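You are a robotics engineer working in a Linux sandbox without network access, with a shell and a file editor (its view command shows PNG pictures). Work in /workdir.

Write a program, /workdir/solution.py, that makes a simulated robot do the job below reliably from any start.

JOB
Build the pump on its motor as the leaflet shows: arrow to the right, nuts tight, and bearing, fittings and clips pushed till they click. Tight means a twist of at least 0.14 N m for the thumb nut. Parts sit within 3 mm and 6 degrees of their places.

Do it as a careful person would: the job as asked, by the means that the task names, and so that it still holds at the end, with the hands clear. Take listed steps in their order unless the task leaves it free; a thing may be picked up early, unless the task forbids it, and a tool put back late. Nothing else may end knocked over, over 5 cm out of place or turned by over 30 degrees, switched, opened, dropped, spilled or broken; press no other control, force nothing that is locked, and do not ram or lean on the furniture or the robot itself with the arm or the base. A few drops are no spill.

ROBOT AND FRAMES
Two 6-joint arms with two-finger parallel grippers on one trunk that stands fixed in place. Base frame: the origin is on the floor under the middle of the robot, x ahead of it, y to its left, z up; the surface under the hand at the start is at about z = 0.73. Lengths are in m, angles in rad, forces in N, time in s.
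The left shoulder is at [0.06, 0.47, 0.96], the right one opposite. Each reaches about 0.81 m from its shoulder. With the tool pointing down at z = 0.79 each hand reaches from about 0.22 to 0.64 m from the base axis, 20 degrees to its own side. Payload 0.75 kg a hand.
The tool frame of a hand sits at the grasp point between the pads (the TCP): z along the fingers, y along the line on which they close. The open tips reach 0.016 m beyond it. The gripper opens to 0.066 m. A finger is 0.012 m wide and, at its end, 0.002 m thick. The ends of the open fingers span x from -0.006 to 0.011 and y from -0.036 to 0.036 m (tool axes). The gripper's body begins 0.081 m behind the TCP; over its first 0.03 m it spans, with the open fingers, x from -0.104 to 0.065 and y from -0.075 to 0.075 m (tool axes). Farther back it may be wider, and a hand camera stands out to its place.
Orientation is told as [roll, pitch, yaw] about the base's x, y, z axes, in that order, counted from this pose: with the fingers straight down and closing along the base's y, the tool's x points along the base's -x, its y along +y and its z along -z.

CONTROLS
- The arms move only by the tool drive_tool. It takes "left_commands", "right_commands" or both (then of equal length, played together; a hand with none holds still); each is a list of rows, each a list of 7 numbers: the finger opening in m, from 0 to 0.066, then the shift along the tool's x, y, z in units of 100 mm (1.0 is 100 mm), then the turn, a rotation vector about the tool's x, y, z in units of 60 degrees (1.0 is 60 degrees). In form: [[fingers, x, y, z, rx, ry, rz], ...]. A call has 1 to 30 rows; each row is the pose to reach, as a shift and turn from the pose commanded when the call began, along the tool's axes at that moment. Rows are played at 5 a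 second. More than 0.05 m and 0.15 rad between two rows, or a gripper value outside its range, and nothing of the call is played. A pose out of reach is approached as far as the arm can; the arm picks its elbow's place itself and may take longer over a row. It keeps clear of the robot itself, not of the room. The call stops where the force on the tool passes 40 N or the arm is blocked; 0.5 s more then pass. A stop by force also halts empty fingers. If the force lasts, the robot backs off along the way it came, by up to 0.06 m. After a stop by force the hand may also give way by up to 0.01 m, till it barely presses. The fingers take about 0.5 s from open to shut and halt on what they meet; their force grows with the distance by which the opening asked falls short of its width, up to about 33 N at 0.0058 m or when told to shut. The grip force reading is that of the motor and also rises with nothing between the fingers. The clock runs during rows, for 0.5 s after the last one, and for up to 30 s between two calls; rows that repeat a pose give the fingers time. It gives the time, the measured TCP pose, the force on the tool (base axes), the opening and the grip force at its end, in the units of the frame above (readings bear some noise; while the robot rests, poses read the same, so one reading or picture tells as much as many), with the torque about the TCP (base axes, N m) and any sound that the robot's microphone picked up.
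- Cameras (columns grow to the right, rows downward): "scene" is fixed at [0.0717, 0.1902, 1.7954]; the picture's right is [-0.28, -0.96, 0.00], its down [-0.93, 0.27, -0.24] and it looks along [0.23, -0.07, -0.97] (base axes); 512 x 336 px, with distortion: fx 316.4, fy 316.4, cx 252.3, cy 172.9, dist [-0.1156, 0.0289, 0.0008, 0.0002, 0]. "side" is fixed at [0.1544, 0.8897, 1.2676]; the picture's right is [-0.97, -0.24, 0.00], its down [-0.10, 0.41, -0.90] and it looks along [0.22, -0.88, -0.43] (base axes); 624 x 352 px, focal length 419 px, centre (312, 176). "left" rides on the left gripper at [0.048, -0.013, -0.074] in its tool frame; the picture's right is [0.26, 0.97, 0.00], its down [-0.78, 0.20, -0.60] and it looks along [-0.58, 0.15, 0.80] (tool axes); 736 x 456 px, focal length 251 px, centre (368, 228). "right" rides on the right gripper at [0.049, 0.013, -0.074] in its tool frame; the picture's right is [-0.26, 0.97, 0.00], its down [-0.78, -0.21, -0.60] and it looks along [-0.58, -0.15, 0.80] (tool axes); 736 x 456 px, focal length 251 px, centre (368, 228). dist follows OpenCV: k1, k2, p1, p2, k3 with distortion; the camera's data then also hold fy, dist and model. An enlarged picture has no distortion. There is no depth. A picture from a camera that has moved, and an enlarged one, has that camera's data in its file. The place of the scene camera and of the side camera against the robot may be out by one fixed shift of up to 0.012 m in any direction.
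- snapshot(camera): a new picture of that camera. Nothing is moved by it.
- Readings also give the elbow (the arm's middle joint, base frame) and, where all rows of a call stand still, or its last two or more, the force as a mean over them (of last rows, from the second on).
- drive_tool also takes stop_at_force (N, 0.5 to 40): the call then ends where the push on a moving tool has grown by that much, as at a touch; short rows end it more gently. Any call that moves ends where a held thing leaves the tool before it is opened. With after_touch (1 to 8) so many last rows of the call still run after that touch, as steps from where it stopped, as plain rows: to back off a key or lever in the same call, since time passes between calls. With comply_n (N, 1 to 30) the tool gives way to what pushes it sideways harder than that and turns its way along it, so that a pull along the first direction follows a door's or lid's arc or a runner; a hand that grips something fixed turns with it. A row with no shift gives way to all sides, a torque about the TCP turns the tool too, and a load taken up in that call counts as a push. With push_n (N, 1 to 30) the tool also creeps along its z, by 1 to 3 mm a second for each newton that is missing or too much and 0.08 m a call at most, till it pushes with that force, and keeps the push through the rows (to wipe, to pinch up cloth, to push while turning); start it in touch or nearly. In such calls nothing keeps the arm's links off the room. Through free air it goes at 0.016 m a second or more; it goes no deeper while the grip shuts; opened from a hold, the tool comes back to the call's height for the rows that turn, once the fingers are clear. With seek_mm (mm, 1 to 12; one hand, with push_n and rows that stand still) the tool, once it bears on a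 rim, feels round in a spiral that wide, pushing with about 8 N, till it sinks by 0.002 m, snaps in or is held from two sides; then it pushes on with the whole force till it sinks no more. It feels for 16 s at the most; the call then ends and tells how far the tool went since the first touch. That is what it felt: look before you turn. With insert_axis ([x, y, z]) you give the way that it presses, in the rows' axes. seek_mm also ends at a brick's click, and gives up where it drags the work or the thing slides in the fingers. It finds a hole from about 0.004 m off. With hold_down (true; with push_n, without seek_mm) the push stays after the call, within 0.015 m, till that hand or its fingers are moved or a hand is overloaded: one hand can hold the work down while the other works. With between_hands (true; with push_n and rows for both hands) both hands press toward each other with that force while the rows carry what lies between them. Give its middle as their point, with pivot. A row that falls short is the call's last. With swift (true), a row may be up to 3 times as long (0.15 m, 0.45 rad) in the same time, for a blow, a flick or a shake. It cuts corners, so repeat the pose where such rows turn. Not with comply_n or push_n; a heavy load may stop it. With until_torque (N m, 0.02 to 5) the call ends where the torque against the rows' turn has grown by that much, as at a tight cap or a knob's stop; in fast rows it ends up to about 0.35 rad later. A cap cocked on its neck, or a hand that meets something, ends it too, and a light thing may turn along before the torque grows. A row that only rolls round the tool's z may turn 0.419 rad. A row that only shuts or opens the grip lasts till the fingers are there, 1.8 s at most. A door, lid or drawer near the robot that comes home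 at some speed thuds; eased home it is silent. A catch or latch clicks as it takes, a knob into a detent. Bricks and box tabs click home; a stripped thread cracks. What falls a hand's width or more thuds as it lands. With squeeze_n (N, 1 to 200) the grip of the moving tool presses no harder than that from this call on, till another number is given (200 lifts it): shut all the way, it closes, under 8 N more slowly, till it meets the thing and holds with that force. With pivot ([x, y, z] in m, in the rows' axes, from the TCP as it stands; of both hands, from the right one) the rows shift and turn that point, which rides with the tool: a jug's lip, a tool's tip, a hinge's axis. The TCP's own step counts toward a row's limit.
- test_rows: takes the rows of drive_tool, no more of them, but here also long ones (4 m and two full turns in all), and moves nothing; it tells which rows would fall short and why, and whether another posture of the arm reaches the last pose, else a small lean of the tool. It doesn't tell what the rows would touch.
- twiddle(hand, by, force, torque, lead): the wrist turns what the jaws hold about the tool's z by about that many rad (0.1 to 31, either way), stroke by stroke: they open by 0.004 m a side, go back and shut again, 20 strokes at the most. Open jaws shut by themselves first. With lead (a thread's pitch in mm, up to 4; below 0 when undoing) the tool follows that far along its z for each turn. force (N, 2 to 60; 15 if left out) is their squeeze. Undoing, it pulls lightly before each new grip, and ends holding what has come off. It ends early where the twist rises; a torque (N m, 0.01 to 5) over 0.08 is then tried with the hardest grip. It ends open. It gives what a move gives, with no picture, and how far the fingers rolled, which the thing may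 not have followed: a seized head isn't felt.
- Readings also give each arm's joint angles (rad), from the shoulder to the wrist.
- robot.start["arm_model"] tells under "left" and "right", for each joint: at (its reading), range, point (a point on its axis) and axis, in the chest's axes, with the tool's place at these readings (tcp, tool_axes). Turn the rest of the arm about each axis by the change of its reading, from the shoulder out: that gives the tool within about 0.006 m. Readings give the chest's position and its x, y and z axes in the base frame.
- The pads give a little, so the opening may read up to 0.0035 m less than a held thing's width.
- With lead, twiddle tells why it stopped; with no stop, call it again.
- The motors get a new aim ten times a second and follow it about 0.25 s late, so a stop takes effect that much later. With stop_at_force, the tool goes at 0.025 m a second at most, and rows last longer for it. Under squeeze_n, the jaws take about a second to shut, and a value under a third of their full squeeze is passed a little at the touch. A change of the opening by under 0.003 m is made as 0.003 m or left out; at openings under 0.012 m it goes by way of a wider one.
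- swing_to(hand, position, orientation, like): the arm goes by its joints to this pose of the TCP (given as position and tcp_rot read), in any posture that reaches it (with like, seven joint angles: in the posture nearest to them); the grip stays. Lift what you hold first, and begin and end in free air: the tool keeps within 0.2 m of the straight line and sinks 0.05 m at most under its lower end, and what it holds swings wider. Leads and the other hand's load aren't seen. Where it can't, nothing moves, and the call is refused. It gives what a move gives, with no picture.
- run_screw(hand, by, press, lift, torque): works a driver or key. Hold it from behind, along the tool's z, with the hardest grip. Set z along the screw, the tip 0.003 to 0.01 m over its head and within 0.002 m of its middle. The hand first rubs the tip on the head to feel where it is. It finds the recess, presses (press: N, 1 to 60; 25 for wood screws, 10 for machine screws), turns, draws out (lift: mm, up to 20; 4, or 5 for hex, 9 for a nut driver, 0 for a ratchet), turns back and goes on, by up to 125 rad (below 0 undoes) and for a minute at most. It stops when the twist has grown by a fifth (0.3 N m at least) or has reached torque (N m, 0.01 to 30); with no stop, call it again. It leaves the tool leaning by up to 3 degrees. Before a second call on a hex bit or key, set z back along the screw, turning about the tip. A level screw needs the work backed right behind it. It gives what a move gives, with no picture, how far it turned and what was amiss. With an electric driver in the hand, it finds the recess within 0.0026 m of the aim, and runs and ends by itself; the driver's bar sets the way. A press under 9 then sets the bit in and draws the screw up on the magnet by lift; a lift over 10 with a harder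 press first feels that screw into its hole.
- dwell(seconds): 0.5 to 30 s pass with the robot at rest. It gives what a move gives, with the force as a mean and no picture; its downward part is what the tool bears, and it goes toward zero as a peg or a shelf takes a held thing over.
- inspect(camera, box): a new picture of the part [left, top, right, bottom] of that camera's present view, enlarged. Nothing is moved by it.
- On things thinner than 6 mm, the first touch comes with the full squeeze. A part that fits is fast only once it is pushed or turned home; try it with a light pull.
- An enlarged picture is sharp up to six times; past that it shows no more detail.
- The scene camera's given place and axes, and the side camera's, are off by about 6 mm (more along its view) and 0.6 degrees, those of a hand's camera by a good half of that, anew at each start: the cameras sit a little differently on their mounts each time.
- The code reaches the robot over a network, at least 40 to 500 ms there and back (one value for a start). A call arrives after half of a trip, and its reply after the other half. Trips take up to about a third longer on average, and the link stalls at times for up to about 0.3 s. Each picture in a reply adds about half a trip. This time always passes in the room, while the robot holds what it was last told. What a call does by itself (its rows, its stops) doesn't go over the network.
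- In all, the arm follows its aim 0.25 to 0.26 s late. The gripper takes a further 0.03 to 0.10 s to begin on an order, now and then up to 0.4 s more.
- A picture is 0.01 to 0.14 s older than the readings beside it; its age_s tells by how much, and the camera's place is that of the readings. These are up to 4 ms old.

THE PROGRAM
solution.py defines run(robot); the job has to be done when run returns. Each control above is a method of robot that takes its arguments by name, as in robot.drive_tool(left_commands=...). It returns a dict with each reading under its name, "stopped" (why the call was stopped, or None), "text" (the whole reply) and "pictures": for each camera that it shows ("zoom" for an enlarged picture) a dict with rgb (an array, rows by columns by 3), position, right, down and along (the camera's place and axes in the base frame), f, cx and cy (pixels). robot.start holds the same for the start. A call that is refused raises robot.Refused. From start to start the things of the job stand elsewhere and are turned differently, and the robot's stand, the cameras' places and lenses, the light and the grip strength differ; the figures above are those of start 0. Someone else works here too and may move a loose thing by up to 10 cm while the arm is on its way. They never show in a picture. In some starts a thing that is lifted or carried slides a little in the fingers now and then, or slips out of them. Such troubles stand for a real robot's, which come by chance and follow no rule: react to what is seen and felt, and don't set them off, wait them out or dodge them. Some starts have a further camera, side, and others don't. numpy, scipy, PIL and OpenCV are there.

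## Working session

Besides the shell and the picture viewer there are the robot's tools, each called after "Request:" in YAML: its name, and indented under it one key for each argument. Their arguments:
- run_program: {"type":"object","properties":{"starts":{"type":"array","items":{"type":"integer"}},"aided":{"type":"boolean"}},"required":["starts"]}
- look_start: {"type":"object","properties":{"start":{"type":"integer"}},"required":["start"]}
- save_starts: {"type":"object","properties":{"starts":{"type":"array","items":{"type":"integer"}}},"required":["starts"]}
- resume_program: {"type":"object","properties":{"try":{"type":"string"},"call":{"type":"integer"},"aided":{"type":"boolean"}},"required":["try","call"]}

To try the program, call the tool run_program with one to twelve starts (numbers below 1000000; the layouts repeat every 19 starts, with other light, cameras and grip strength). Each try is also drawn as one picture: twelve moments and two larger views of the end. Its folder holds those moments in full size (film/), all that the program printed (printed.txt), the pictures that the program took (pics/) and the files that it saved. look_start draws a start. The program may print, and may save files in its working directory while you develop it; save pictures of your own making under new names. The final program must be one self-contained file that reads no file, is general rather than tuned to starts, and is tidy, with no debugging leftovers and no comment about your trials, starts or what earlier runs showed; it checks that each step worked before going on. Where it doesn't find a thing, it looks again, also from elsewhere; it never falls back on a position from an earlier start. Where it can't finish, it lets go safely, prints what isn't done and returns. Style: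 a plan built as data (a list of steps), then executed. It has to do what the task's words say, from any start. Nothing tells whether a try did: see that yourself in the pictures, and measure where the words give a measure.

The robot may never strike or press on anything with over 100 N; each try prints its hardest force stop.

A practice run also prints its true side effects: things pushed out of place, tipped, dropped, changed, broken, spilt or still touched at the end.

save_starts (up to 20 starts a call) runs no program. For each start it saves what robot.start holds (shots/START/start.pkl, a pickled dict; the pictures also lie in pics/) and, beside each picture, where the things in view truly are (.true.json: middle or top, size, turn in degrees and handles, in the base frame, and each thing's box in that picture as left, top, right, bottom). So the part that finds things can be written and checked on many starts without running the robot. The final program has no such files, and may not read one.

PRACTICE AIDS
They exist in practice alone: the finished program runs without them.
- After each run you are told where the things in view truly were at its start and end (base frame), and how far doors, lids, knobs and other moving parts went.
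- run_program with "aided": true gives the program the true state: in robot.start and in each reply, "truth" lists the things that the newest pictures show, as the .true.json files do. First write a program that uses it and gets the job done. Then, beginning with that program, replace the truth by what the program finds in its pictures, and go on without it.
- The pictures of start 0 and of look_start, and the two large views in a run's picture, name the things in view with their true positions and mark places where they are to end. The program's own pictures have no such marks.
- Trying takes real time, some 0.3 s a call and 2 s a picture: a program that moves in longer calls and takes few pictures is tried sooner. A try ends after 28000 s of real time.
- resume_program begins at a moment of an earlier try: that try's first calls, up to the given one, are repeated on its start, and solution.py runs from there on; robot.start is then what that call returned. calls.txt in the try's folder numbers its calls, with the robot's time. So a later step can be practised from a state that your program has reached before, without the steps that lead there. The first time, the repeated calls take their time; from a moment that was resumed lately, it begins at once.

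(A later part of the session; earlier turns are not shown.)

```bash
cd /workdir; cat src/l_join.py src/m_screw.py src/n_plan.py; cat dev/hook.py dev/x_a.py dev/x_t.py dev/o.sh
```

```text
# ---------------------------------------------------------------- joining parts

CHECK_LOOKS = [(0, 0.6, 0.17), (0.7, 0.5, 0.17), (-0.7, 0.5, 0.17)]


class Step:
    """A part of the pump: how it is joined, its seat on its parent, and over what length it slides in and with
    what play (all in mm)."""

    def __init__(self, name, kind, joint, parent, seat, entry, play, axes=None):
        self.name, self.kind, self.joint, self.parent = name, kind, joint, parent
        self.seat, self.entry, self.play = frame(axes, np.multiply(seat, MM)), entry * MM, play * MM


class Joint:
    """The work on a part that is laid into its seat. Poses are in the motor's frame; every part goes in against
    its own z."""

    short = 0.0

    def __init__(self, shop, step):
        self.shop, self.eyes, self.step, self.kind = shop, shop.eyes, step, step.kind
        self.seat = self.place = (self.eyes.built[step.parent].pose if step.parent else np.eye(4)) @ step.seat
        self.lead = max(step.entry + 0.015, (STUD_TOP + 0.01 - self.seat[2, 3]) * self.seat[2, 2])
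        self.arm, self.inside = None, False

    def world(self, distance=0.0, aside=(0, 0)):
        """The part's pose so far before its seat, in the base frame."""
        return self.shop.errors.motor() @ self.seat @ shift(*aside, distance)

    def tool(self, distance, aside=(0, 0)):
        return self.world(distance, aside) @ inv(self.arm.held.pose)

    def miss(self):
        """The step from the seat to the held part, in the seat's axes."""
        return gap(self.kind.twin(inv(self.world()) @ self.arm.tool() @ self.arm.held.pose, np.eye(4)), np.eye(4))

    def look(self):
        """Sees the held part and the pump in one picture; gives the miss."""
        arm = self.arm
        view = self.eyes.pump_top(arm, self.kind, inv(self.shop.errors.motor()) @ arm.tool() @ arm.held.pose)
        if not self.eyes.see_load(arm, view) and not self.inside:
            raise Setback(f"the {self.step.name} can't be made out in the fingers")
        self.eyes.see_pump(arm, view, guide=self.step.parent)
        log("   J", (self.miss() * KK).round(1), "F", arm.force.round())
        return self.miss()

    def work(self):
        """Goes through the step, from wherever it has got to."""
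        if not self.inside:
            self.bring()
            self.enter()
        if self.arm.held:
            self.drive()
            self.release()
        self.finish()

    def recover(self):
        arm = self.shop.holder()
        if arm and self.inside:
            if arm.opening < 0.6 * arm.held.width:
                self.release()
        else:
            self.shop.regain()
            if arm and arm is self.arm and arm.held and norm(self.miss()[:3]) < self.lead - 0.005:
                arm.glide(self.tool(self.lead), 0.005, free=False)

    def fetch(self):
        self.arm, pose = self.shop.fetch(self.kind, self.world(self.short), self.world()[:3, 2] * self.lead)
        self.seat = self.kind.twin(self.place, inv(self.shop.errors.motor()) @ pose)

    def bring(self):
        """Takes the part to where its way in begins, turned as suits the hand."""
        self.fetch()
        self.shop.go(self.arm, self.tool(self.lead))
        for _ in range(4):
            if norm(self.look()[:2]) < 0.003:
                return
            self.arm.glide(self.tool(self.lead))
        raise Setback(f"the {self.step.name} can't be held over its place")

    def line_up(self, aside):
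        for _ in range(4):
            self.arm.friction.doubt()
            self.arm.glide(self.tool(self.step.entry + 0.005, aside), 0.006)
            miss = self.look()
            if norm(miss[:2] - aside) < 1.3 * self.step.play and norm(miss[3:]) < self.step.play / self.kind.radius:
                return

    def enter(self, depth=0.003):
        """Tries the part in its seat's mouth, against the last miss and a little to one side, till it goes in."""
        step, trim = self.step, np.zeros(2)
        for aside in [np.zeros(2)] * 3 + list(circle(1.2 * step.play, 5)[[0, 2, 4, 1, 3]]):
            self.line_up(aside)
            for beyond in (0.002, 0.005):
                self.arm.glide(self.tool(step.entry - depth - beyond, aside + trim), 0.003, free=False)
                miss = self.look()
                if miss[2] < step.entry - depth:
                    self.inside = True
                    return
            self.sound(miss[2] - step.entry)
            trim = np.clip(trim + 0.6 * (aside - miss[:2]), -0.003, 0.003)
        raise Setback(f"the {step.name} doesn't go in")

    def sound(self, height):
        """The part stands on the seat's rim, which tells how far from the camera it truly is."""
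        arm, held = self.arm, self.arm.held
        ray = unit(held.pose[:3, 3] - arm.camera[:3, 3])
        slope = ray @ held.pose[:3, 2]
        if abs(height) < 0.0025:
            held.pose = held.anchor = moved(held.pose, -0.7 * height * slope / (slope ** 2 + 0.1) * ray)

    def lean(self, force):
        self.arm.press(-force * self.world()[:3, 2], (self.arm.tool() @ self.arm.held.pose)[:3, 3])

    def drive(self):
        """Slides the part on to its seat."""
        if self.miss()[2] > 0.02:
            self.arm.glide(self.tool(0.011), 0.006, free=False)
            self.look()
        self.arm.glide(self.tool(-0.001), 0.003, free=False)
        for force in (3, 6):
            if self.look()[2] < 0.0015:
                break
            self.lean(force)

    def release(self):
        arm = self.arm
        arm.ease()
        self.shop.let_go(arm)
        self.eyes.list_part(self.step.name, Thing(self.kind, self.place))
        arm.glide(raised(arm.tool(), 0.03))

    def check(self):
        """Lists the part where it is seen, from elsewhere if need be; gives its distance from the seat."""
        name = self.step.name
        for look in (None, *CHECK_LOOKS):
            if look:
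                self.shop.look_at(self.arm, self.world()[:3, 3], *look)
            seen = self.eyes.see_built(self.arm, name, self.step.parent)
            if seen is not None:
                miss = gap(inv(self.place) @ seen, np.eye(4))
                log("   CHECK", name, miss * KK)
                step = (*np.clip(miss[:2], -0.0008, 0.0008), miss[2] * (miss[2] > 0.0015), 0, 0, miss[5])
                self.eyes.list_part(name, Thing(self.kind, self.place @ moved(np.eye(4), step)))
                return miss[2]
        self.eyes.list_part(name, None)
        self.inside = False
        raise Setback(f"the {name} isn't seen in its place")

    def push(self, forces, done=lambda: False):
        """Pushes the part on with the fingertips, harder and harder."""
        shop, motor = self.shop, self.shop.errors.motor
        choice = Place(shop.bench, shop.arms, self.kind, [motor() @ self.eyes.built[self.step.name].pose],
                       0.02 * self.world()[:3, 2], 0, grasps=self.kind.pushes).choice()
        if choice is None:
            raise Setback(f"no hand can push the {self.step.name}")
        arm, grasp, pose = choice[0], choice[1], inv(motor()) @ choice[2]
        self.arm = arm
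        log("   PUSH", arm.side, grasp.lean / DEG, grasp.width)

        def tool(distance):
            return motor() @ pose @ shift(z=distance) @ inv(grasp.pose)

        def look():
            self.eyes.see_pump(arm, self.eyes.pump_top(arm, self.kind, pose), guide=self.step.parent)
            return apply(inv(motor() @ pose) @ arm.tool(), grasp.tip) - apply(inv(grasp.pose), grasp.tip)
        shop.go(arm, tool(self.lead))
        arm.grip(grasp.width)
        miss = look()
        for distance in (0.003, 0.001, 0.001, 0.001):
            arm.friction.doubt()
            arm.glide(tool(distance), 0.006)
            miss = look()
            log("   tip", miss * 1000)
            if norm(miss[:2]) < 0.0012 and miss[2] < 0.004:
                break
        arm.glide(tool(-0.005), 0.002, free=False)
        miss = look()
        for force in forces:
            arm.press(-force * self.world()[:3, 2], apply(arm.tool(), grasp.tip), tool(miss[2]))
            log("   read", (apply(inv(motor() @ pose) @ arm.tool(), grasp.tip) - apply(inv(grasp.pose), grasp.tip)) * 1000)
            if done() or arm.reply["stopped"]:
                break
            miss = look()
            log("   pushed", force, arm.force, miss * 1000)
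            if norm(miss[:2]) > 0.005:
                break
        arm.ease()
        arm.glide(tool(0.025))

    def finish(self):
        if self.check() > 0.002:
            self.push((4, 8))
            if self.check() > 0.0025:
                raise Setback(f"the {self.step.name} stands proud of its seat")


class Draping(Joint):
    """The fingertips reach below the soft sheet, so it is let go a little above its seat."""

    short = 0.005

    def drive(self):
        for _ in range(3):
            hold = self.arm.held.pose
            short = max(0.007 - apply(inv(hold), TIP)[2] + 0.005 * abs(hold[0, 2]), 0) + 0.002
            self.arm.glide(self.tool(short), 0.005, free=False)
            if self.look()[2] < short + 0.002:
                break


class Clicking(Joint):
    """A part that is pushed till it is heard to click."""

    clicks = np.inf

    def heard(self):
        return sum(arm.clicks for arm in self.shop.arms)

    def clicked(self):
        return self.heard() > self.clicks

    def enter(self, depth=0.003):
        self.clicks = self.heard()
        super().enter(depth)

    def drive(self):
        self.arm.glide(self.tool(-0.001), 0.003, free=False)
        for force in (5, 10):
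            if self.clicked():
                break
            self.look()
            self.lean(force)

    def finish(self):
        self.check()
        if not self.clicked():
            self.push((10, 16, 22, 28, 33), self.clicked)
            self.check()
        if not self.clicked():
            raise Setback(f"the {self.step.name} doesn't click")
# ---------------------------------------------------------------- turning a nut

STROKE_STEP = 7.5 * DEG


class Turning(Joint):
    """The work on a thumb nut: strokes about its stud, which the hand makes at a lean where it must."""

    height = 0.0

    def at(self, hold, angle, height=None):
        """The tool's pose for a hold on the nut, so far clockwise."""
        return self.world(self.height if height is None else height) @ turn(-angle * Z) @ inv(hold)

    def sweep(self, hold):
        """The angles of the longest stroke that the arm can make with this hold."""
        arm, bench = self.arm, self.shop.bench
        angles = np.arange(-2 * np.pi, 2 * np.pi, STROKE_STEP)
        tools = np.array([self.at(hold, angle) for angle in angles])
        free = discomfort(arm, tools) < 2.2
        free[1:] &= np.abs(np.diff(arm.posture_for(tools), axis=0)).max(axis=1) < 4 * STROKE_STEP
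        obstacles = bench.obstacles()
        free[free] = [bench.clearance(arm, tool, 0.027, obstacles) > 0.002 for tool in tools[free]]
        runs = [list(run) for good, run in itertools.groupby(range(len(angles)), free.__getitem__) if good]
        return angles[max(runs, key=len, default=[])]
# ---------------------------------------------------------------- the plan

PLAN = [
    Step("bearing", BEARING, Clicking, None, (0, 0, 90), 11, 0.8),
    Step("bearing housing", HOUSING, Joint, None, (0, 0, 90), 77, 1.1),
    Step("diaphragm", DIAPHRAGM, Draping, None, (0, 0, 105), 55, 1.1),
    Step("valve plate", VALVE_PLATE, Joint, None, (0, 0, 116), 51, 1.1),
    *(Step(f"cartridge {k + 1}", CARTRIDGE, Joint, "valve plate", (*bore, 4), 8, 0.9)
      for k, bore in enumerate(BORES[[0, 1, 3, 2]])),
    Step("cover", COVER, Joint, None, (0, 0, 128), 39, 1.1, rot(-90 * DEG * Z)),
    *(Step(f"thumb nut {k + 1}", NUT, Turning, None, (*stud, 158), 9, 0.8) for k, stud in enumerate(STUDS)),
    *(Step(f"fitting {k + 1}", FITTING, Clicking, "cover", (30 * s, 0, 15), 10, 0.7, align(Z, s * X))
      for k, s in enumerate((1, -1))),
    *(Step(f"clip {k + 1}", CLIP, Clicking, "cover", (40 * s, 0, 6), 13, 0.5, rot(90 * DEG * Z))
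      for k, s in enumerate((1, -1))),
]


def run(robot):
    shop, waiting = Workshop(robot), list(PLAN)
    try:
        shop.persist(shop.calibrate)
        shop.persist(shop.survey)
        while waiting:
            joint = waiting[0].joint(shop, waiting[0])
            shop.persist(joint.work, joint.recover)
            print(f"Fitted: {waiting.pop(0).name}")
    except Setback as trouble:
        print(f"Stopped, as {trouble}. Not done: {', '.join(step.name for step in waiting)}")
    try:
        shop.persist(shop.stand_down, attempts=3)
    except Setback as trouble:
        print(f"The hands aren't clear, as {trouble}")
import os,pickle,time,sys,json
sys.path.insert(0,'/workdir/dev')
np.set_printoptions(precision=2,suppress=True,linewidth=200)
KK=np.array([1000]*3+[57.3]*3)
_out=open('out.txt','w'); _t0=time.time(); _calls=[0]
def log(*a):
    print(f'[{_calls[0]} {time.time()-_t0:.0f}s]',*a,file=_out); _out.flush()
def draw(view,items,gamma=0.7,blockers=None):
    im=(255*(view.rgb[:,:,::-1]/255.)**gamma).astype(np.uint8).copy()
    for shape,pose in items:
        t=Trace(shape,pose,view,blockers).search(3)
        if not len(t.points): continue
        m,w=t.misses(pose,1.5)
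        for p,ww in zip(t.pixels,w): cv2.circle(im,(int(p[0]*16),int(p[1]*16)),18,(0,255,0) if ww>0.3 else (255,0,255),-1,cv2.LINE_AA,4)
    return im
_n=[0]
def drawfit(fit,name):
    os.makedirs('fits',exist_ok=True); t=fit.traces[0]; im=(255*(t.view.rgb[:,:,::-1]/255.)**.7).astype(np.uint8).copy()
    if len(t.points):
        w=t.misses(fit.pose,1.5)[1]
        for p,ww in zip(t.view.project(apply(fit.pose,t.points))[0],w): cv2.circle(im,(int(p[0]*16),int(p[1]*16)),18,(0,255,0) if ww>0.3 else (255,0,255),-1,cv2.LINE_AA,4)
    _n[0]+=1; f=f'fits/{_n[0]:04d}_{name}.jpg'; cv2.putText(im,f'{_n[0]} {name} s={fit.support:.2f} z={fit.surprise:.1f}',(4,448),0,.6,(0,255,255),2); cv2.imwrite(f,im,[1,88]); return _n[0]
class Proxy:
    def __init__(s,r): s._r=r; s.start=s.first=r.start; s.Refused=r.Refused; s.last=r.start
    def __getattr__(s,n):
        f=getattr(s._r,n)
        def g(**k):
            _calls[0]+=1; r=f(**k)
            if 'truth' in r: s.truth=r['truth']
            extra=[x for x in r if 'sound' in x or 'hear' in x]
            if r.get('stopped') or extra: log('   ROBOT',n,r.get('stopped'),[(x,r[x]) for x in extra])
            s.last=r; return r
        return g
def pack(v): return (cv2.imencode('.jpg',v.rgb,[1,97,cv2.IMWRITE_JPEG_SAMPLING_FACTOR,cv2.IMWRITE_JPEG_SAMPLING_FACTOR_444])[1],v.f,v.centre,v.pose)
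def keep_scan(g,marked):
    os.makedirs('fits',exist_ok=True); _n[0]+=1
    px,d=g.view.project(GRID); im=(255*(sample(g.view.rgb,px)[:,:,::-1]/255.)**.7).astype(np.uint8); im[~g.view.holds(px)|(d<.05)]=0
    im=np.ascontiguousarray(im); cv2.drawContours(im,cv2.findContours(marked,cv2.RETR_LIST,cv2.CHAIN_APPROX_NONE)[0],-1,(0,255,0),1)
    cv2.imwrite(f'fits/{_n[0]:04d}_scan.jpg',im[::-1,::-1],[1,88]); log('scan',_n[0],g.wood)
def note(name,fit): log(name,drawfit(fit,name),f's={fit.support:.2f} z={fit.surprise:.1f} n={fit.count}',fit.pose[:3,3]*1000)
def start_no(): return int(os.getcwd().split('start')[-1].split('_')[0])
def true_things():
    import glob; out={}
    for f in glob.glob(f'/workdir/shots/{start_no()%19}/pics/*.true.json'):
        for t in json.load(open(f))['things']: out[(t['name'],tuple(t['centre']))]=t
    return list(out.values())
def check_things(things):
    left=list(things)
    for t in true_things():
        c=np.array(t['centre']); near=[x for x in left if norm((x.middle()-c)[:2])<.02 and x.kind is not HOLDER]
        if not near: log('MISSING',t['name'],c); continue
        x=min(near,key=lambda x:norm(x.middle()-c)); left.remove(x)
        tilt=angle_between(x.pose[:3,2],Z)/DEG
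        log('ok ' if x.kind.name.split()[-1] in t['name'] and abs(tilt-t['tilt'])<20 else 'WRONG',t['name'],x.kind.name,(x.middle()-c)*1000,t['tilt'],round(tilt))
    for x in left: log('EXTRA',x.kind.name,x.middle()*1000)
KN={k.name:k for k in KINDS}
def save(w,tag,extra=None):
    T=lambda t:t and (t.kind.name,t.pose,t.width)
    d=dict(start=w.robot.first,calls=_calls[0],E=w.errors.__dict__,things=[T(t) for t in w.bench.things],built={k:T(t) for k,t in w.eyes.built.items()},
           leaflet=w.bench.furniture.hulls[1:],arms=[dict(fr={k:v for k,v in a.friction.__dict__.items() if k!='linkage'},aim=a.aim,jaws=a.jaws,camera=a.camera,held=T(a.held)) for a in w.arms],extra=extra)
    pickle.dump(d,open(f'state_{tag}.pkl','wb')); log('SAVED',tag,'call',_calls[0],'clock',w.robot.last.get('clock'))
def restore(robot,path):
    d=pickle.load(open(path,'rb')); now=robot.start; robot.start=robot.first=d['start']; w=Workshop(robot); _calls[0]=d['calls']
    T=lambda t:t and Thing(KN[t[0]],t[1],t[2])
    w.errors.__dict__.update(d['E']); w.bench.things=[T(t) for t in d['things']]; w.eyes.built={k:T(t) for k,t in d['built'].items()}; w.eyes.rebuild()
    if d['leaflet']: w.bench.furnish(Shape().solid(d['leaflet'][0]/MM))
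    for a,x in zip(w.arms,d['arms']):
        a.friction.__dict__.update(x['fr']); a.aim,a.jaws,a.camera,a.held=x['aim'],x['jaws'],x['camera'],T(x['held'])
        if 'left_opening' in now: a.read(now)
    if 'left_opening' not in now:
        r=robot.dwell(seconds=.5); [a.read(r) for a in w.arms]
    return w,d['extra']
def zoom(w,name,cam='side',point=None,r=.06):
    p=w.robot.first['pictures'].get(cam)
    if p is None: return
    v=View(p); px,d=v.project(apply(w.errors.motor(),.12*Z) if point is None else point); h=max(r*v.f/d,v.size[1]/12); hw=h*v.size[0]/v.size[1]
    px=np.clip(px,(hw,h),v.size-(hw,h)); z=w.robot.inspect(camera=cam,box=[int(x) for x in(px[0]-hw,px[1]-h,px[0]+hw,px[1]+h)])['pictures']['zoom']
    _n[0]+=1; cv2.imwrite(f'fits/{_n[0]:04d}_{cam}_{name}.jpg',(255*(np.asarray(z['rgb'])[:,:,::-1]/255.)**.7).astype(np.uint8)); log('zoom',_n[0],name)
os.makedirs('fits',exist_ok=True)
VERBOSE=[False]
def trace_move(arm,goal,before,way):
    if VERBOSE[0]:
        J=arm.linkage.jacobian(arm.joints); f=lambda v:' '.join(f'{x:6.1f}' for x in v*1000)
        log('   want',f(goal-before),'| over',f(arm.joints-goal),'| mm',f(J[:3]@(arm.joints-goal)),'| E',f(arm.friction.state[:3]),'| mu',arm.friction.state[18:])
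_sb=[0]
def setback(w,e):
    _sb[0]+=1; log('SETBACK',e)
    try: zoom(w,'setback'); save(w,f'setback{_sb[0]}')
    except Exception as x: log('nosave',x)
def do(w,steps,tries=6):
    for step in steps:
        log('STEP',step.name); j=step.joint(w,step)
        try: w.persist(j.work,j.recover,tries)
        except Setback as e: log('FAILED',e); return
        zoom(w,'done'); save(w,step.name.replace(' ','_'))
    return True
def begin(robot):
    w=Workshop(Proxy(robot)); w.persist(w.calibrate); w.persist(w.survey); check_things(w.bench.things); save(w,'survey'); return w
def other_views(w,arm,point,tag,looks=((0,.9,.17),(.7,.8,.17),(-.6,.7,.18)),r=.045,own=True):
    o=w.arms[arm is w.arms[0]]; V=[]
    pts=point+np.array([(x,y,z) for x in(-1,1) for y in(-1,1) for z in(-1,1)])*r*.6
    if own: v=arm.look(pts,.003); V.append(pack(v.placed(inv(w.errors.motor())@arm.tool()@v.pose)))
    for yaw,lean,d in looks:
        axes=leaning(heading(point-o.linkage.shoulder)+yaw*o.outward,lean); ray=axes@o.camera[:3,:3]@unit([0,-.42,1])
        try: travel(w.bench,o,within_reach(o,frame(axes,point-ray*d-axes@o.camera[:3,3])))
        except Setback as e: log(e); continue
        v=o.look(pts,.003); V.append(pack(v.placed(inv(w.errors.motor())@o.tool()@v.pose)))
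    pickle.dump((V,arm.held and inv(w.errors.motor())@arm.tool()@arm.held.pose),open(f'views_{tag}.pkl','wb')); w.park(o)
def tr(w):
    t=[x for x in getattr(w.robot,'truth',[]) if 'nut' in x['name'] and x['centre'][2]>.85]
    return [(x['centre'],x['yaw'],x['tilt']) for x in t]
def run(robot):
    w=begin(robot)
    if not do(w,PLAN[:9]): return
    j=Turning(w,PLAN[11]); w.persist(j.bring); arm=j.arm; j.height=.007
    hold=arm.held.pose; A=j.sweep(hold); log('sweep',A[[0,-1]]/DEG)
    for lean in (0,7.5,15,22.5,30,37.5):
        g=Grasp(7.5*Z,0,20,0,lean*DEG,0); B=j.sweep(g.pose); log(lean,len(B)*7.5)
    j.seat=j.seat@turn(-A[0]*Z); A=A-A[0]
    w.go(arm,j.tool(j.lead)); j.look(); j.line_up(np.zeros(2)); save(w,'nut_held',(arm.side,j.seat))
    for h in (.007,.004):
        arm.glide(j.tool(h),.002,free=False); j.height=j.look()[2]; log(tr(w)); zoom(w,'nut')
    for k in range(7):
        hold=arm.held.pose
        arm.follow(arm.posture_for(np.array([j.at(hold,a,j.height-.002) for a in A])),free=False,settle=1)
        log('TORQUE',arm.torque*100,arm.force,(arm.aim-arm.joints)*1000)
        j.height=j.look()[2]; log(tr(w))
        arm.grip(.026); held=arm.held
        arm.follow(arm.posture_for(np.array([j.at(hold,a) for a in A[::-1]])),settle=1)
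        log('back',arm.torque*100)
        if k==0: zoom(w,'nut')
        arm.grip(0); log('grip',arm.opening)
    save(w,'nut7',(arm.side,j.seat,j.height))
#!/bin/bash
# o.sh RUN [pattern to keep]
cut -c1-${W:-170} /workdir/runs/$1*/out.txt | grep -v '^\[[0-9]* [0-9]*s\] \(load\|sight\|  *\[\|patch\|scan\|zoom\|fingers\|spot\|ok \|[a-z_]* [0-9]* s=\)' | grep -v "${X:-want}" | sed 's/  */ /g'
```

```bash
cd /workdir; cat src/c_shape.py src/d_view.py src/e_models.py
```

```text
# ---------------------------------------------------------------- edge models


def circle(radius, count, centre=(0, 0), phase=0.0):
    angle = phase + np.arange(count) * 2 * np.pi / count
    return np.column_stack([np.cos(angle), np.sin(angle)]) * radius + centre


def corners(half):
    return [(half, half), (-half, half), (-half, -half), (half, -half)]


class Shape:
    """Sharp edges, round outlines and convex solids of a thing. Built in mm, kept in m."""

    def __init__(self):
        self.points, self.tangents = np.zeros((0, 3)), np.zeros((0, 3))
        self.cones, self.balls, self.solids, self.hulls = [], [], [], []

    def edge(self, points, tangents):
        self.points = np.vstack([self.points, np.asarray(points) * MM])
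        self.tangents = np.vstack([self.tangents, unit(tangents)])
        return self

    def line(self, a, b):
        a, b = np.asarray(a, float), np.asarray(b, float)
        count = max(2, int(norm(b - a) / 0.9 + 0.37))
        share = (np.arange(count)[:, None] + 1) / (count + 1)
        return self.edge(a + share * (b - a), np.tile(b - a, (count, 1)))

    def loop(self, polygon, z):
        for a, b in zip(polygon, [*polygon[1:], polygon[0]]):
            self.line((*a, z), (*b, z))
        return self

    def ring(self, radius, z, centre=(0, 0), keep=None):
        rim = circle(1.0, max(16, 4 * int(radius * 1.8 + 0.37)), phase=0.05)
        rim = rim if keep is None else rim[keep(rim)]
        return self.edge(np.column_stack([rim * radius + centre, np.full(len(rim), z)]),
                         np.column_stack([-rim[:, 1], rim[:, 0], np.zeros(len(rim))]))

    def solid(self, points):
        points = np.asarray(points, float) * MM
        planes = ConvexHull(points).equations
        self.solids.append(planes[np.unique(planes.round(5), axis=0, return_index=True)[1]])
        self.hulls.append(points)
        return self

    def block(self, polygon, low, high):
        return self.solid([(*p, z) for p in polygon for z in (low, high)])

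    def prism(self, polygon, low, high):
        for p in polygon:
            self.line((*p, low), (*p, high))
        return self.loop(polygon, low).loop(polygon, high).block(polygon, low, high)

    def flank(self, r0, z0, r1, z1, centre=(0, 0)):
        self.cones.append((shift(*np.multiply((*centre, z0), MM)), r0 * MM, r1 * MM, (z1 - z0) * MM))
        return self

    def drum(self, r0, z0, r1, z1, centre=(0, 0), rims=(True, True)):
        ends = ((r0, z0), (r1, z1))
        for (r, z), drawn in zip(ends, rims):
            if drawn:
                self.ring(r, z, centre)
        sides = 12 if r0 < 3 else 24
        self.solid([(*p, z) for r, z in ends for p in circle(r, sides, centre)])
        return self.flank(r0, z0, r1, z1, centre)

    def ball(self, radius, centre):
        self.balls.append((np.multiply(centre, MM), radius * MM))
        return self

    def slab(self, half, radius, low, high, rims=(True, True)):
        """A square plate with round corners."""
        inner = half - radius
        for z in itertools.compress((low, high), rims):
            for s in (-half, half):
                self.line((-inner, s, z), (inner, s, z)).line((s, -inner, z), (s, inner, z))
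            for c in corners(inner):
                self.ring(radius, z, c, lambda rim: np.all(rim * c > 0, axis=1))
        for c in corners(inner):
            self.flank(radius, low, radius, high, c)
        return self.block([p for c in corners(inner) for p in circle(radius, 12, c)], low, high)

    def add(self, other, pose=np.eye(4), edges=True):
        if edges:
            self.points = np.vstack([self.points, apply(pose, other.points)])
            self.tangents = np.vstack([self.tangents, other.tangents @ pose[:3, :3].T])
            self.cones += [(pose @ cone[0], *cone[1:]) for cone in other.cones]
            self.balls += [(apply(pose, centre), radius) for centre, radius in other.balls]
        self.solids += [planes @ inv(pose) for planes in other.solids]
        self.hulls += [apply(pose, hull) for hull in other.hulls]
        return self

    def outline(self, eye):
        """Points and tangents of the edges and of the round outlines as they lie for this eye."""
        points, tangents = [self.points], [self.tangents]
        for pose, r0, r1, length in self.cones:
            local = apply(inv(pose), eye)
            cosine = (r0 - (r0 - r1) / length * local[2]) / max(norm(local[:2]), 1e-9)
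            count = max(1, int(length / 0.9 / MM + 0.37))
            share = (np.arange(count)[:, None] + 0.5) / count
            for side in (-1, 1):
                angle = heading(local) + side * np.arccos(np.clip(cosine, -1, 1))
                out = np.array([np.cos(angle), np.sin(angle), 0]) * (abs(cosine) < 0.95)
                along = (r1 - r0) * out + length * Z
                points.append(apply(pose, r0 * out + share * along))
                tangents.append(np.tile(pose[:3, :3] @ unit(along), (count, 1)))
        for centre, radius in self.balls:
            axes, rim = align(Z, eye - centre)[:, :2], circle(1.0, 20)
            points.append(centre + radius * rim @ axes.T)
            tangents.append(rim[:, ::-1] * (-1, 1) @ axes.T)
        return np.vstack(points), np.vstack(tangents)

    def hides(self, points, eye, grown):
        """Which of the points lie behind or in a solid that is grown by so much."""
        hidden = np.zeros(len(points), bool)
        rays = eye - points
        for planes, hull in zip(self.solids, self.hulls):
            centre = hull.mean(axis=0)
            size = np.linalg.norm(hull - centre, axis=1).max() + 2 * abs(grown)
            near = np.flatnonzero(~hidden & (np.linalg.norm(np.cross(centre - points, unit(rays)), axis=1) < size))
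            rate = rays[near] @ planes[:, :3].T + 1e-12
            meet = (grown - planes[:, 3] - points[near] @ planes[:, :3].T) / rate
            enter = np.where(rate < 0, meet, 0).max(axis=1, initial=0)
            leave = np.where(rate > 0, meet, 1).min(axis=1, initial=1)
            hidden[near] = enter < leave
        return hidden

    def clearance(self, points):
        """About how far the nearest of the points is from the solids."""
        return min(float((p[:, :3] @ points.T + p[:, 3:]).max(axis=0).min(initial=1)) for p in self.solids)

    def vertices(self):
        return np.vstack(self.hulls)

    def cloud(self, spacing):
        """Points spread over the solids' faces, corners first."""
        points = list(self.hulls)
        for hull in self.hulls:
            for triangle in hull[ConvexHull(hull).simplices]:
                count = int(np.ptp(triangle, axis=0).max() / spacing * 1.5) + 1
                a, b = np.triu_indices(count + 1)
                points.append(np.column_stack([a, b - a, count - b]) @ triangle / count)
        points = np.vstack(points)
        return points[np.unique(np.floor(points / spacing) @ (1, 2 ** 12, 2 ** 24), return_index=True)[1]]
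# ---------------------------------------------------------------- pictures and model fitting

BINS = 12


class View:
    """A picture without distortion, and its camera's pose in some frame."""

    def __init__(self, picture, pose=None):
        self.rgb = np.asarray(picture["rgb"])
        self.f, self.centre = picture["f"], np.array([picture["cx"], picture["cy"]]) - 0.5
        self.size = np.array(self.rgb.shape[1::-1])
        axes = np.array([picture["right"], picture["down"], picture["along"]]).T
        self.pose = frame(Rotation.from_matrix(axes).as_matrix(), picture["position"]) if pose is None else pose
        self.cache = {}

    def placed(self, pose):
        view = object.__new__(View)
        view.__dict__.update(self.__dict__, pose=pose)
        return view

    def project(self, points):
        local = apply(inv(self.pose), points)
        depth = np.maximum(local[..., 2:], 1e-4)
        return self.centre + self.f * local[..., :2] / depth, depth[..., 0]

    def rays(self, pixels):
        flat = (np.asarray(pixels, float) - self.centre) / self.f
        return np.concatenate([flat, np.ones_like(flat[..., :1])], axis=-1) @ self.pose[:3, :3].T

    def on_plane(self, pixels, z):
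        rays = self.rays(pixels)
        return self.pose[:3, 3] + rays * (z - self.pose[2, 3]) / np.minimum(rays[..., 2:], -1e-6)

    def holds(self, pixels, border=3):
        return np.all((pixels > border) & (pixels < self.size - 1 - border), axis=-1)

    def smooth(self):
        if "smooth" not in self.cache:
            self.cache["smooth"] = cv2.GaussianBlur(self.rgb.astype(np.float32), (0, 0), 1.0)
        return self.cache["smooth"]

    def colours(self, points):
        return sample(self.smooth(), self.project(points)[0][None])[0]

    def slopes(self):
        """The picture's slopes along columns and rows, in units of its grain."""
        if "slopes" not in self.cache:
            mix = np.array([[1, 1, 1], [1.5, -1.5, 0], [0.75, 0.75, -1.5]], np.float32)
            image = np.sqrt(self.smooth() + 12) @ mix.T
            pair = [cv2.Sobel(image, cv2.CV_32F, *order, ksize=3) for order in ((1, 0), (0, 1))]
            grain = np.quantile(np.sqrt((pair[0] ** 2 + pair[1] ** 2).sum(axis=2))[::3, ::3], 0.4)
            self.cache["slopes"] = [slope / max(float(grain), 0.4) for slope in pair]
        return self.cache["slopes"]

    def responses(self, cell):
        """For each direction a coarse map of how clearly an edge runs across it nearby."""
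        if cell not in self.cache:
            gx, gy = self.slopes()
            xx, yy, xy = (cv2.blur((a * b).sum(axis=2), (3, 3)) for a, b in ((gx, gx), (gy, gy), (gx, gy)))
            strength = np.sqrt(np.hypot(xx - yy, 2 * xy))
            clear = (strength ** 2 / (strength ** 2 + 16)).astype(np.float32)
            direction = 0.5 * np.arctan2(2 * xy, xx - yy)
            maps = []
            for k in range(BINS):
                facing = np.clip((np.cos(2 * (direction - k * np.pi / BINS)) - 0.7) / 0.25, 0, 1)
                near = cv2.dilate((clear * facing).astype(np.float32), np.ones((cell | 1, cell | 1)))
                near = cv2.GaussianBlur(near, (0, 0), 0.45 * cell)
                maps.append(near[cell // 2::cell, cell // 2::cell])
            maps = np.array(maps)
            self.cache[cell] = maps - 0.5 * cv2.blur(maps.mean(axis=0), (5, 5))
        return self.cache[cell]


def sample(image, pixels):
    return cv2.remap(image, pixels.astype(np.float32), None, cv2.INTER_LINEAR, borderMode=cv2.BORDER_REPLICATE)


class Trace:
    """The model's edge points that a view should show, and the picture's edges beside them."""

    def __init__(self, shape, pose, view, blockers=None, spacing=5, border=4):
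        eye = view.pose[:3, 3]
        own_eye = apply(inv(pose), eye)
        points, tangents = shape.outline(own_eye)
        pixels, depth = view.project(apply(pose, points))
        along = view.project(apply(pose, points + 1e-4 * tangents))[0] - pixels
        length = np.linalg.norm(along, axis=1) * depth / view.f / 1e-4
        index = np.flatnonzero(view.holds(pixels, border) & (depth > 0.01) & (length > 0.15))
        index = index[~shape.hides(points[index], own_eye, -0.06 * MM)]
        if blockers is not None:
            index = index[~blockers.hides(apply(pose, points[index]), eye, 0.8 * MM)]
        cells = np.floor(pixels[index] / spacing) @ (1, 4096)
        index = index[np.sort(np.unique(cells, return_index=True)[1])]
        self.view, self.index, self.points = view, index, points[index]
        self.pixels, self.normals = pixels[index], unit(along[index])[:, ::-1] * (1, -1)
        self.offsets = self.strengths = np.zeros((0, 1))

    def search(self, reach):
        if not len(self.points):
            return self
        steps = np.arange(-reach - 1, reach + 2)
        nx, ny = self.normals.T[:, :, None, None]
        line = self.pixels[:, None] + steps[:, None] * self.normals[:, None]
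        beside = self.normals[:, None, ::-1] * (1, -1)
        gx, gy = (sum(sample(g, line + k * beside) for k in (-2, 0, 2)) / 3 for g in self.view.slopes())
        across = np.linalg.norm(gx * nx + gy * ny, axis=2)
        askew = np.linalg.norm(gx * ny - gy * nx, axis=2)
        before, here, after = across[:, :-2], across[:, 1:-1], across[:, 2:]
        peak = (here >= before) & (here > after) & (here > 1.7) & (askew[:, 1:-1] < 0.5 * here + 0.4)
        strength = np.where(peak & self.view.holds(line[:, 1:-1], 1), here, 0)
        fine = steps[1:-1] + 0.5 * (before - after) / np.minimum(before - 2 * here + after, -1e-6)
        best = np.argsort(-strength, axis=1)[:, :4]
        self.strengths = np.take_along_axis(strength, best, axis=1)
        self.offsets = np.take_along_axis(fine, best, axis=1)
        return self

    def misses(self, pose, scale):
        """For each point the distance in pixels to its likeliest edge, and that edge's weight."""
        pixels = self.view.project(apply(pose, self.points))[0]
        miss = self.offsets - ((pixels - self.pixels) * self.normals).sum(axis=1, keepdims=True)
        clear = self.strengths ** 2 / (self.strengths ** 2 + 9)
        rank = self.strengths / (self.strengths.max(axis=1, keepdims=True) + 1e-9)
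        weight = clear * rank ** 0.3 * np.exp(-0.5 * np.minimum(miss / scale, 30) ** 2)
        best = np.arange(len(miss)), weight.argmax(axis=1)
        return miss[best], weight[best]

    def jacobian(self, pose):
        view, points = self.view, apply(pose, self.points)
        local = apply(inv(view.pose), points)
        slope = np.column_stack([self.normals, -(self.normals * local[:, :2]).sum(axis=1) / local[:, 2]])
        slope = view.f / local[:, 2:] * slope @ view.pose[:3, :3].T
        return np.hstack([slope, np.cross(points - pose[:3, 3], slope)])


class Fit:
    """A model's pose, drawn onto the pictures' edges from a guess and held by a prior."""

    def __init__(self, shape, views, guess, prior, cov, blockers=None, reaches=(10, 5, 3)):
        self.pose, hold = guess, np.linalg.inv(cov)
        for reach in reaches:
            self.traces = [Trace(shape, self.pose, v, blockers).search(reach) for v in views]
            traces = [t for t in self.traces if len(t.points)]
            for scale in np.geomspace(0.6 * reach, max(0.25 * reach, 1.0), 5):
                info, pull = hold.copy(), hold @ gap(prior, self.pose)
                for trace in traces:
                    miss, weight = trace.misses(self.pose, scale)
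                    rows = trace.jacobian(self.pose)
                    weighted = rows.T * weight / (2.0 * scale) ** 2
                    info += weighted @ rows
                    pull += weighted @ miss
                self.pose = moved(self.pose, np.linalg.solve(info, pull))
        weights = np.concatenate([t.misses(self.pose, 1.5)[1] for t in traces] + [np.zeros(0)])
        off = gap(self.pose, prior)
        self.cov, self.count = np.linalg.inv(info), len(weights)
        self.support = float(weights.sum() / (len(weights) + 8))
        self.surprise = float(np.sqrt(off @ hold @ off))
        self.merit = self.support - 0.004 * self.surprise ** 2


def slides(shape, pose, view, reach, blockers=None, cell=4, count=3):
    """The best places for the model when it slides across the picture, as (score, pose)."""
    trace = Trace(shape, pose, view, blockers, spacing=2 * cell, border=-reach // 2)
    if len(trace.points) < 6:
        return []
    span = int(reach / cell) + 1
    pad = 2 * span + 2
    maps = np.pad(view.responses(cell), ((0, 0), (pad, pad), (pad, pad)), constant_values=0.1)
    bins = np.round(np.arctan2(*trace.normals.T[::-1]) * BINS / np.pi).astype(int) % BINS
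    cells = np.round((trace.pixels - cell // 2) / cell).astype(int) + pad - span
    score = sum(maps[k, v:v + 2 * span + 1, u:u + 2 * span + 1] for k, (u, v) in zip(bins, cells))
    score = (score / (len(bins) + 4)).astype(np.float32)
    peaks = np.argwhere(score >= cv2.dilate(score, np.ones((5, 5))))
    middle, depth = view.project(apply(pose, trace.points.mean(axis=0)))
    found = []
    for v, u in sorted(peaks, key=lambda p: -score[tuple(p)])[:count]:
        slide = view.rays(middle + (np.array([u, v]) - span) * cell) - view.rays(middle)
        found.append((float(score[v, u]), moved(pose, slide * depth)))
    return found


def locate(shape, views, guesses, cov, reach, blockers=None, tries=4, prior=None, cell=4, reaches=(16, 10, 5, 3)):
    """The best fit of the model within about `reach` metres of one of the guesses."""
    view, starts = views[0], []
    for guess in guesses:
        pixels = int(min(reach * view.f / view.project(guess[:3, 3])[1], 300)) + 4
        starts += [(*found, guess) for found in slides(shape, guess, view, pixels, blockers, cell)]
    starts.sort(key=lambda start: -start[0])
    starts = [s for s in starts[:tries] if s[0] > 0.7 * starts[0][0]] or [(0, guesses[0], guesses[0])]
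    fits = [Fit(shape, views, pose, guess if prior is None else prior, cov, blockers, reaches)
            for _, pose, guess in starts]
    return max(fits, key=lambda fit: fit.merit)
# ---------------------------------------------------------------- the gripper, the motor and the parts

TIP = np.array([2.4, 0.0, 16.0]) * MM
WIDEST = 0.066
STUDS, STUD_TOP = corners(22), 0.1667
BORES = circle(16, 4)


def box(x0, x1, y0, y1):
    return [(x0, y0), (x1, y0), (x1, y1), (x0, y1)]


def finger(side):
    """One shut finger in the tool's frame: a wedge with a window, on its carriage."""
    def spot(x, z, outer=False):
        return x, side * (min(2.1 + 0.43 * (16 - z), 25) if outer else 0.14 + 0.1 * (16 - z)), z
    tip, root = [(-2.7, 16), (7.4, 16)], [(-18.1, -28), (15.8, -28)]
    shape = Shape().line(spot(*tip[0]), spot(*tip[1])).line(spot(*tip[1], True), spot(*root[1], True))
    for a, b in [*zip(tip, root), ((1.1, -1.9), (-8.0, -28)), ((1.1, -1.9), (6.3, -28))]:
        shape.line(spot(*a), spot(*b))
    heel = [(-18.1, -28), (16, -29), (26, -36), (30, -45), (27, -53), (-24, -46), (-22, -55)]
    for outline in (tip + root, heel, box(-19, 20, -76, -50)):
        shape.solid([spot(*corner, outer) for corner in outline for outer in (False, True)])
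    return shape


FINGERS = {side: finger(side) for side in (-1, 1)}
PALM = (Shape().block(box(-21, 22, -75, 75), -106, -74).block(box(-35, 35, -38, 38), -235, -100)
        .block(box(-106, -30, -28, 28), -140, -92).block(box(22, 67, -27, 27), -112, -62))


def fingers(opening):
    return Shape().add(FINGERS[-1], shift(y=-opening / 2)).add(FINGERS[1], shift(y=opening / 2))


def motor_shape():
    shape = Shape().prism(box(-55, 55, -62, 62), 0, 8).drum(38, 8, 38, 32)
    shape.drum(29.5, 32, 29.5, 85, rims=(True, False)).slab(29, 5, 85, 90)
    shape.drum(4, 90, 4, 100.2, rims=(False, True)).ring(3.2, 101)
    for stud in STUDS:
        shape.drum(2.3, 90, 2.3, 164.4, stud, rims=(False, False)).ball(2.3, (*stud, 164.4))
    for screw in box(-45, 45, -52, 52):
        shape.ring(4.5, 9, screw)
    return shape


def plate_shape(low, high, rings=()):
    shape = Shape().slab(29, 5.1, low, high)
    for radius, centres in [(3.1, STUDS), *rings]:
        for centre in centres:
            shape.ring(radius, high, centre)
    return shape


def bearing_shape():
    shape = Shape().drum(14.5, 0, 14.5, 13.5).drum(14.5, 13.5, 13.8, 14, rims=(False, False))
    for radius in (13.2, 10.2, 8.95, 4.2):
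        shape.ring(radius, 14)
    return shape


def cartridge_shape():
    shape = Shape().drum(4.5, 0, 6, 1.5, rims=(True, False)).drum(6, 1.5, 6, 16.4)
    return shape.drum(6, 16.4, 5.4, 17, rims=(False, False)).drum(4.7, 17, 3.9, 18)


def cover_shape():
    arrow = [(19.2, 0), (3.7, 9.3), (3.7, 3.2), (-17.5, 3.2), (-17.5, -3.2), (3.7, -3.2), (3.7, -9.3)]
    shape = plate_shape(0, 30).loop(arrow, 30)
    port = Shape().drum(9, 29, 9, 37, rims=(True, False)).drum(11.5, 37, 11.5, 40).ring(6.6, 40)
    for side in (-1, 1):
        shape.add(port, frame(rot(side * 90 * DEG * Y), (0, 0, 15 * MM)))
    return shape


def nut_shape():
    return Shape().drum(7, 0, 7, 5).drum(10, 5, 10, 14).ring(2.84, 14)


def fitting_shape():
    shape = Shape().drum(4.7, 0, 6.2, 1.5).drum(6.2, 1.5, 6.2, 10, rims=(False, True))
    shape.ring(6.3, 3.9).ring(6.3, 5.8).drum(11.1, 10, 11.1, 13).drum(9, 13, 9, 18)
    shape.prism(circle(13.86, 6, phase=30 * DEG), 18, 30).drum(6.1, 30, 6.1, 37)
    return shape.drum(6.9, 37, 6, 44).drum(6.9, 44, 6, 51).drum(6.4, 51, 4.9, 54)


def clip_shape():
    flat = Shape().prism(box(-14, 14, 21.6, 34), -6.5, 6.5)
    for low, high in ((3.6, 6.5), (-6.5, -3.6)):
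        flat.prism(box(-14, 14, 18, 21.6), low, high)
        for s in (-1, 1):
            flat.prism([(14 * s, 0), (14 * s, 18), (9.6 * s, 18), (9.6 * s, 2.8), (11.6 * s, 0)], low, high)
    return Shape().add(flat, turn(90 * DEG * X))


def holder_shape():
    shape = Shape().prism(corners(52), 0, 6)
    for nest in corners(26):
        shape.drum(9, 6, 9, 10, nest).ring(6.6, 10, nest)
    return shape


MOTOR = motor_shape()
MOTOR_CLOUD = MOTOR.cloud(0.003)
LEAFLET_HALF, LEAFLET_SLOPE = 0.212, np.array([0.5, 0.0, 0.866])
LEAFLET = Shape().solid([(x, y, z) for x, z in ((0, 0), (152, 263), (170, 0)) for y in (-212, 212)])
BASE_PLATE = Shape().block(box(-300, 178, -602, 602), 778, 838)
```

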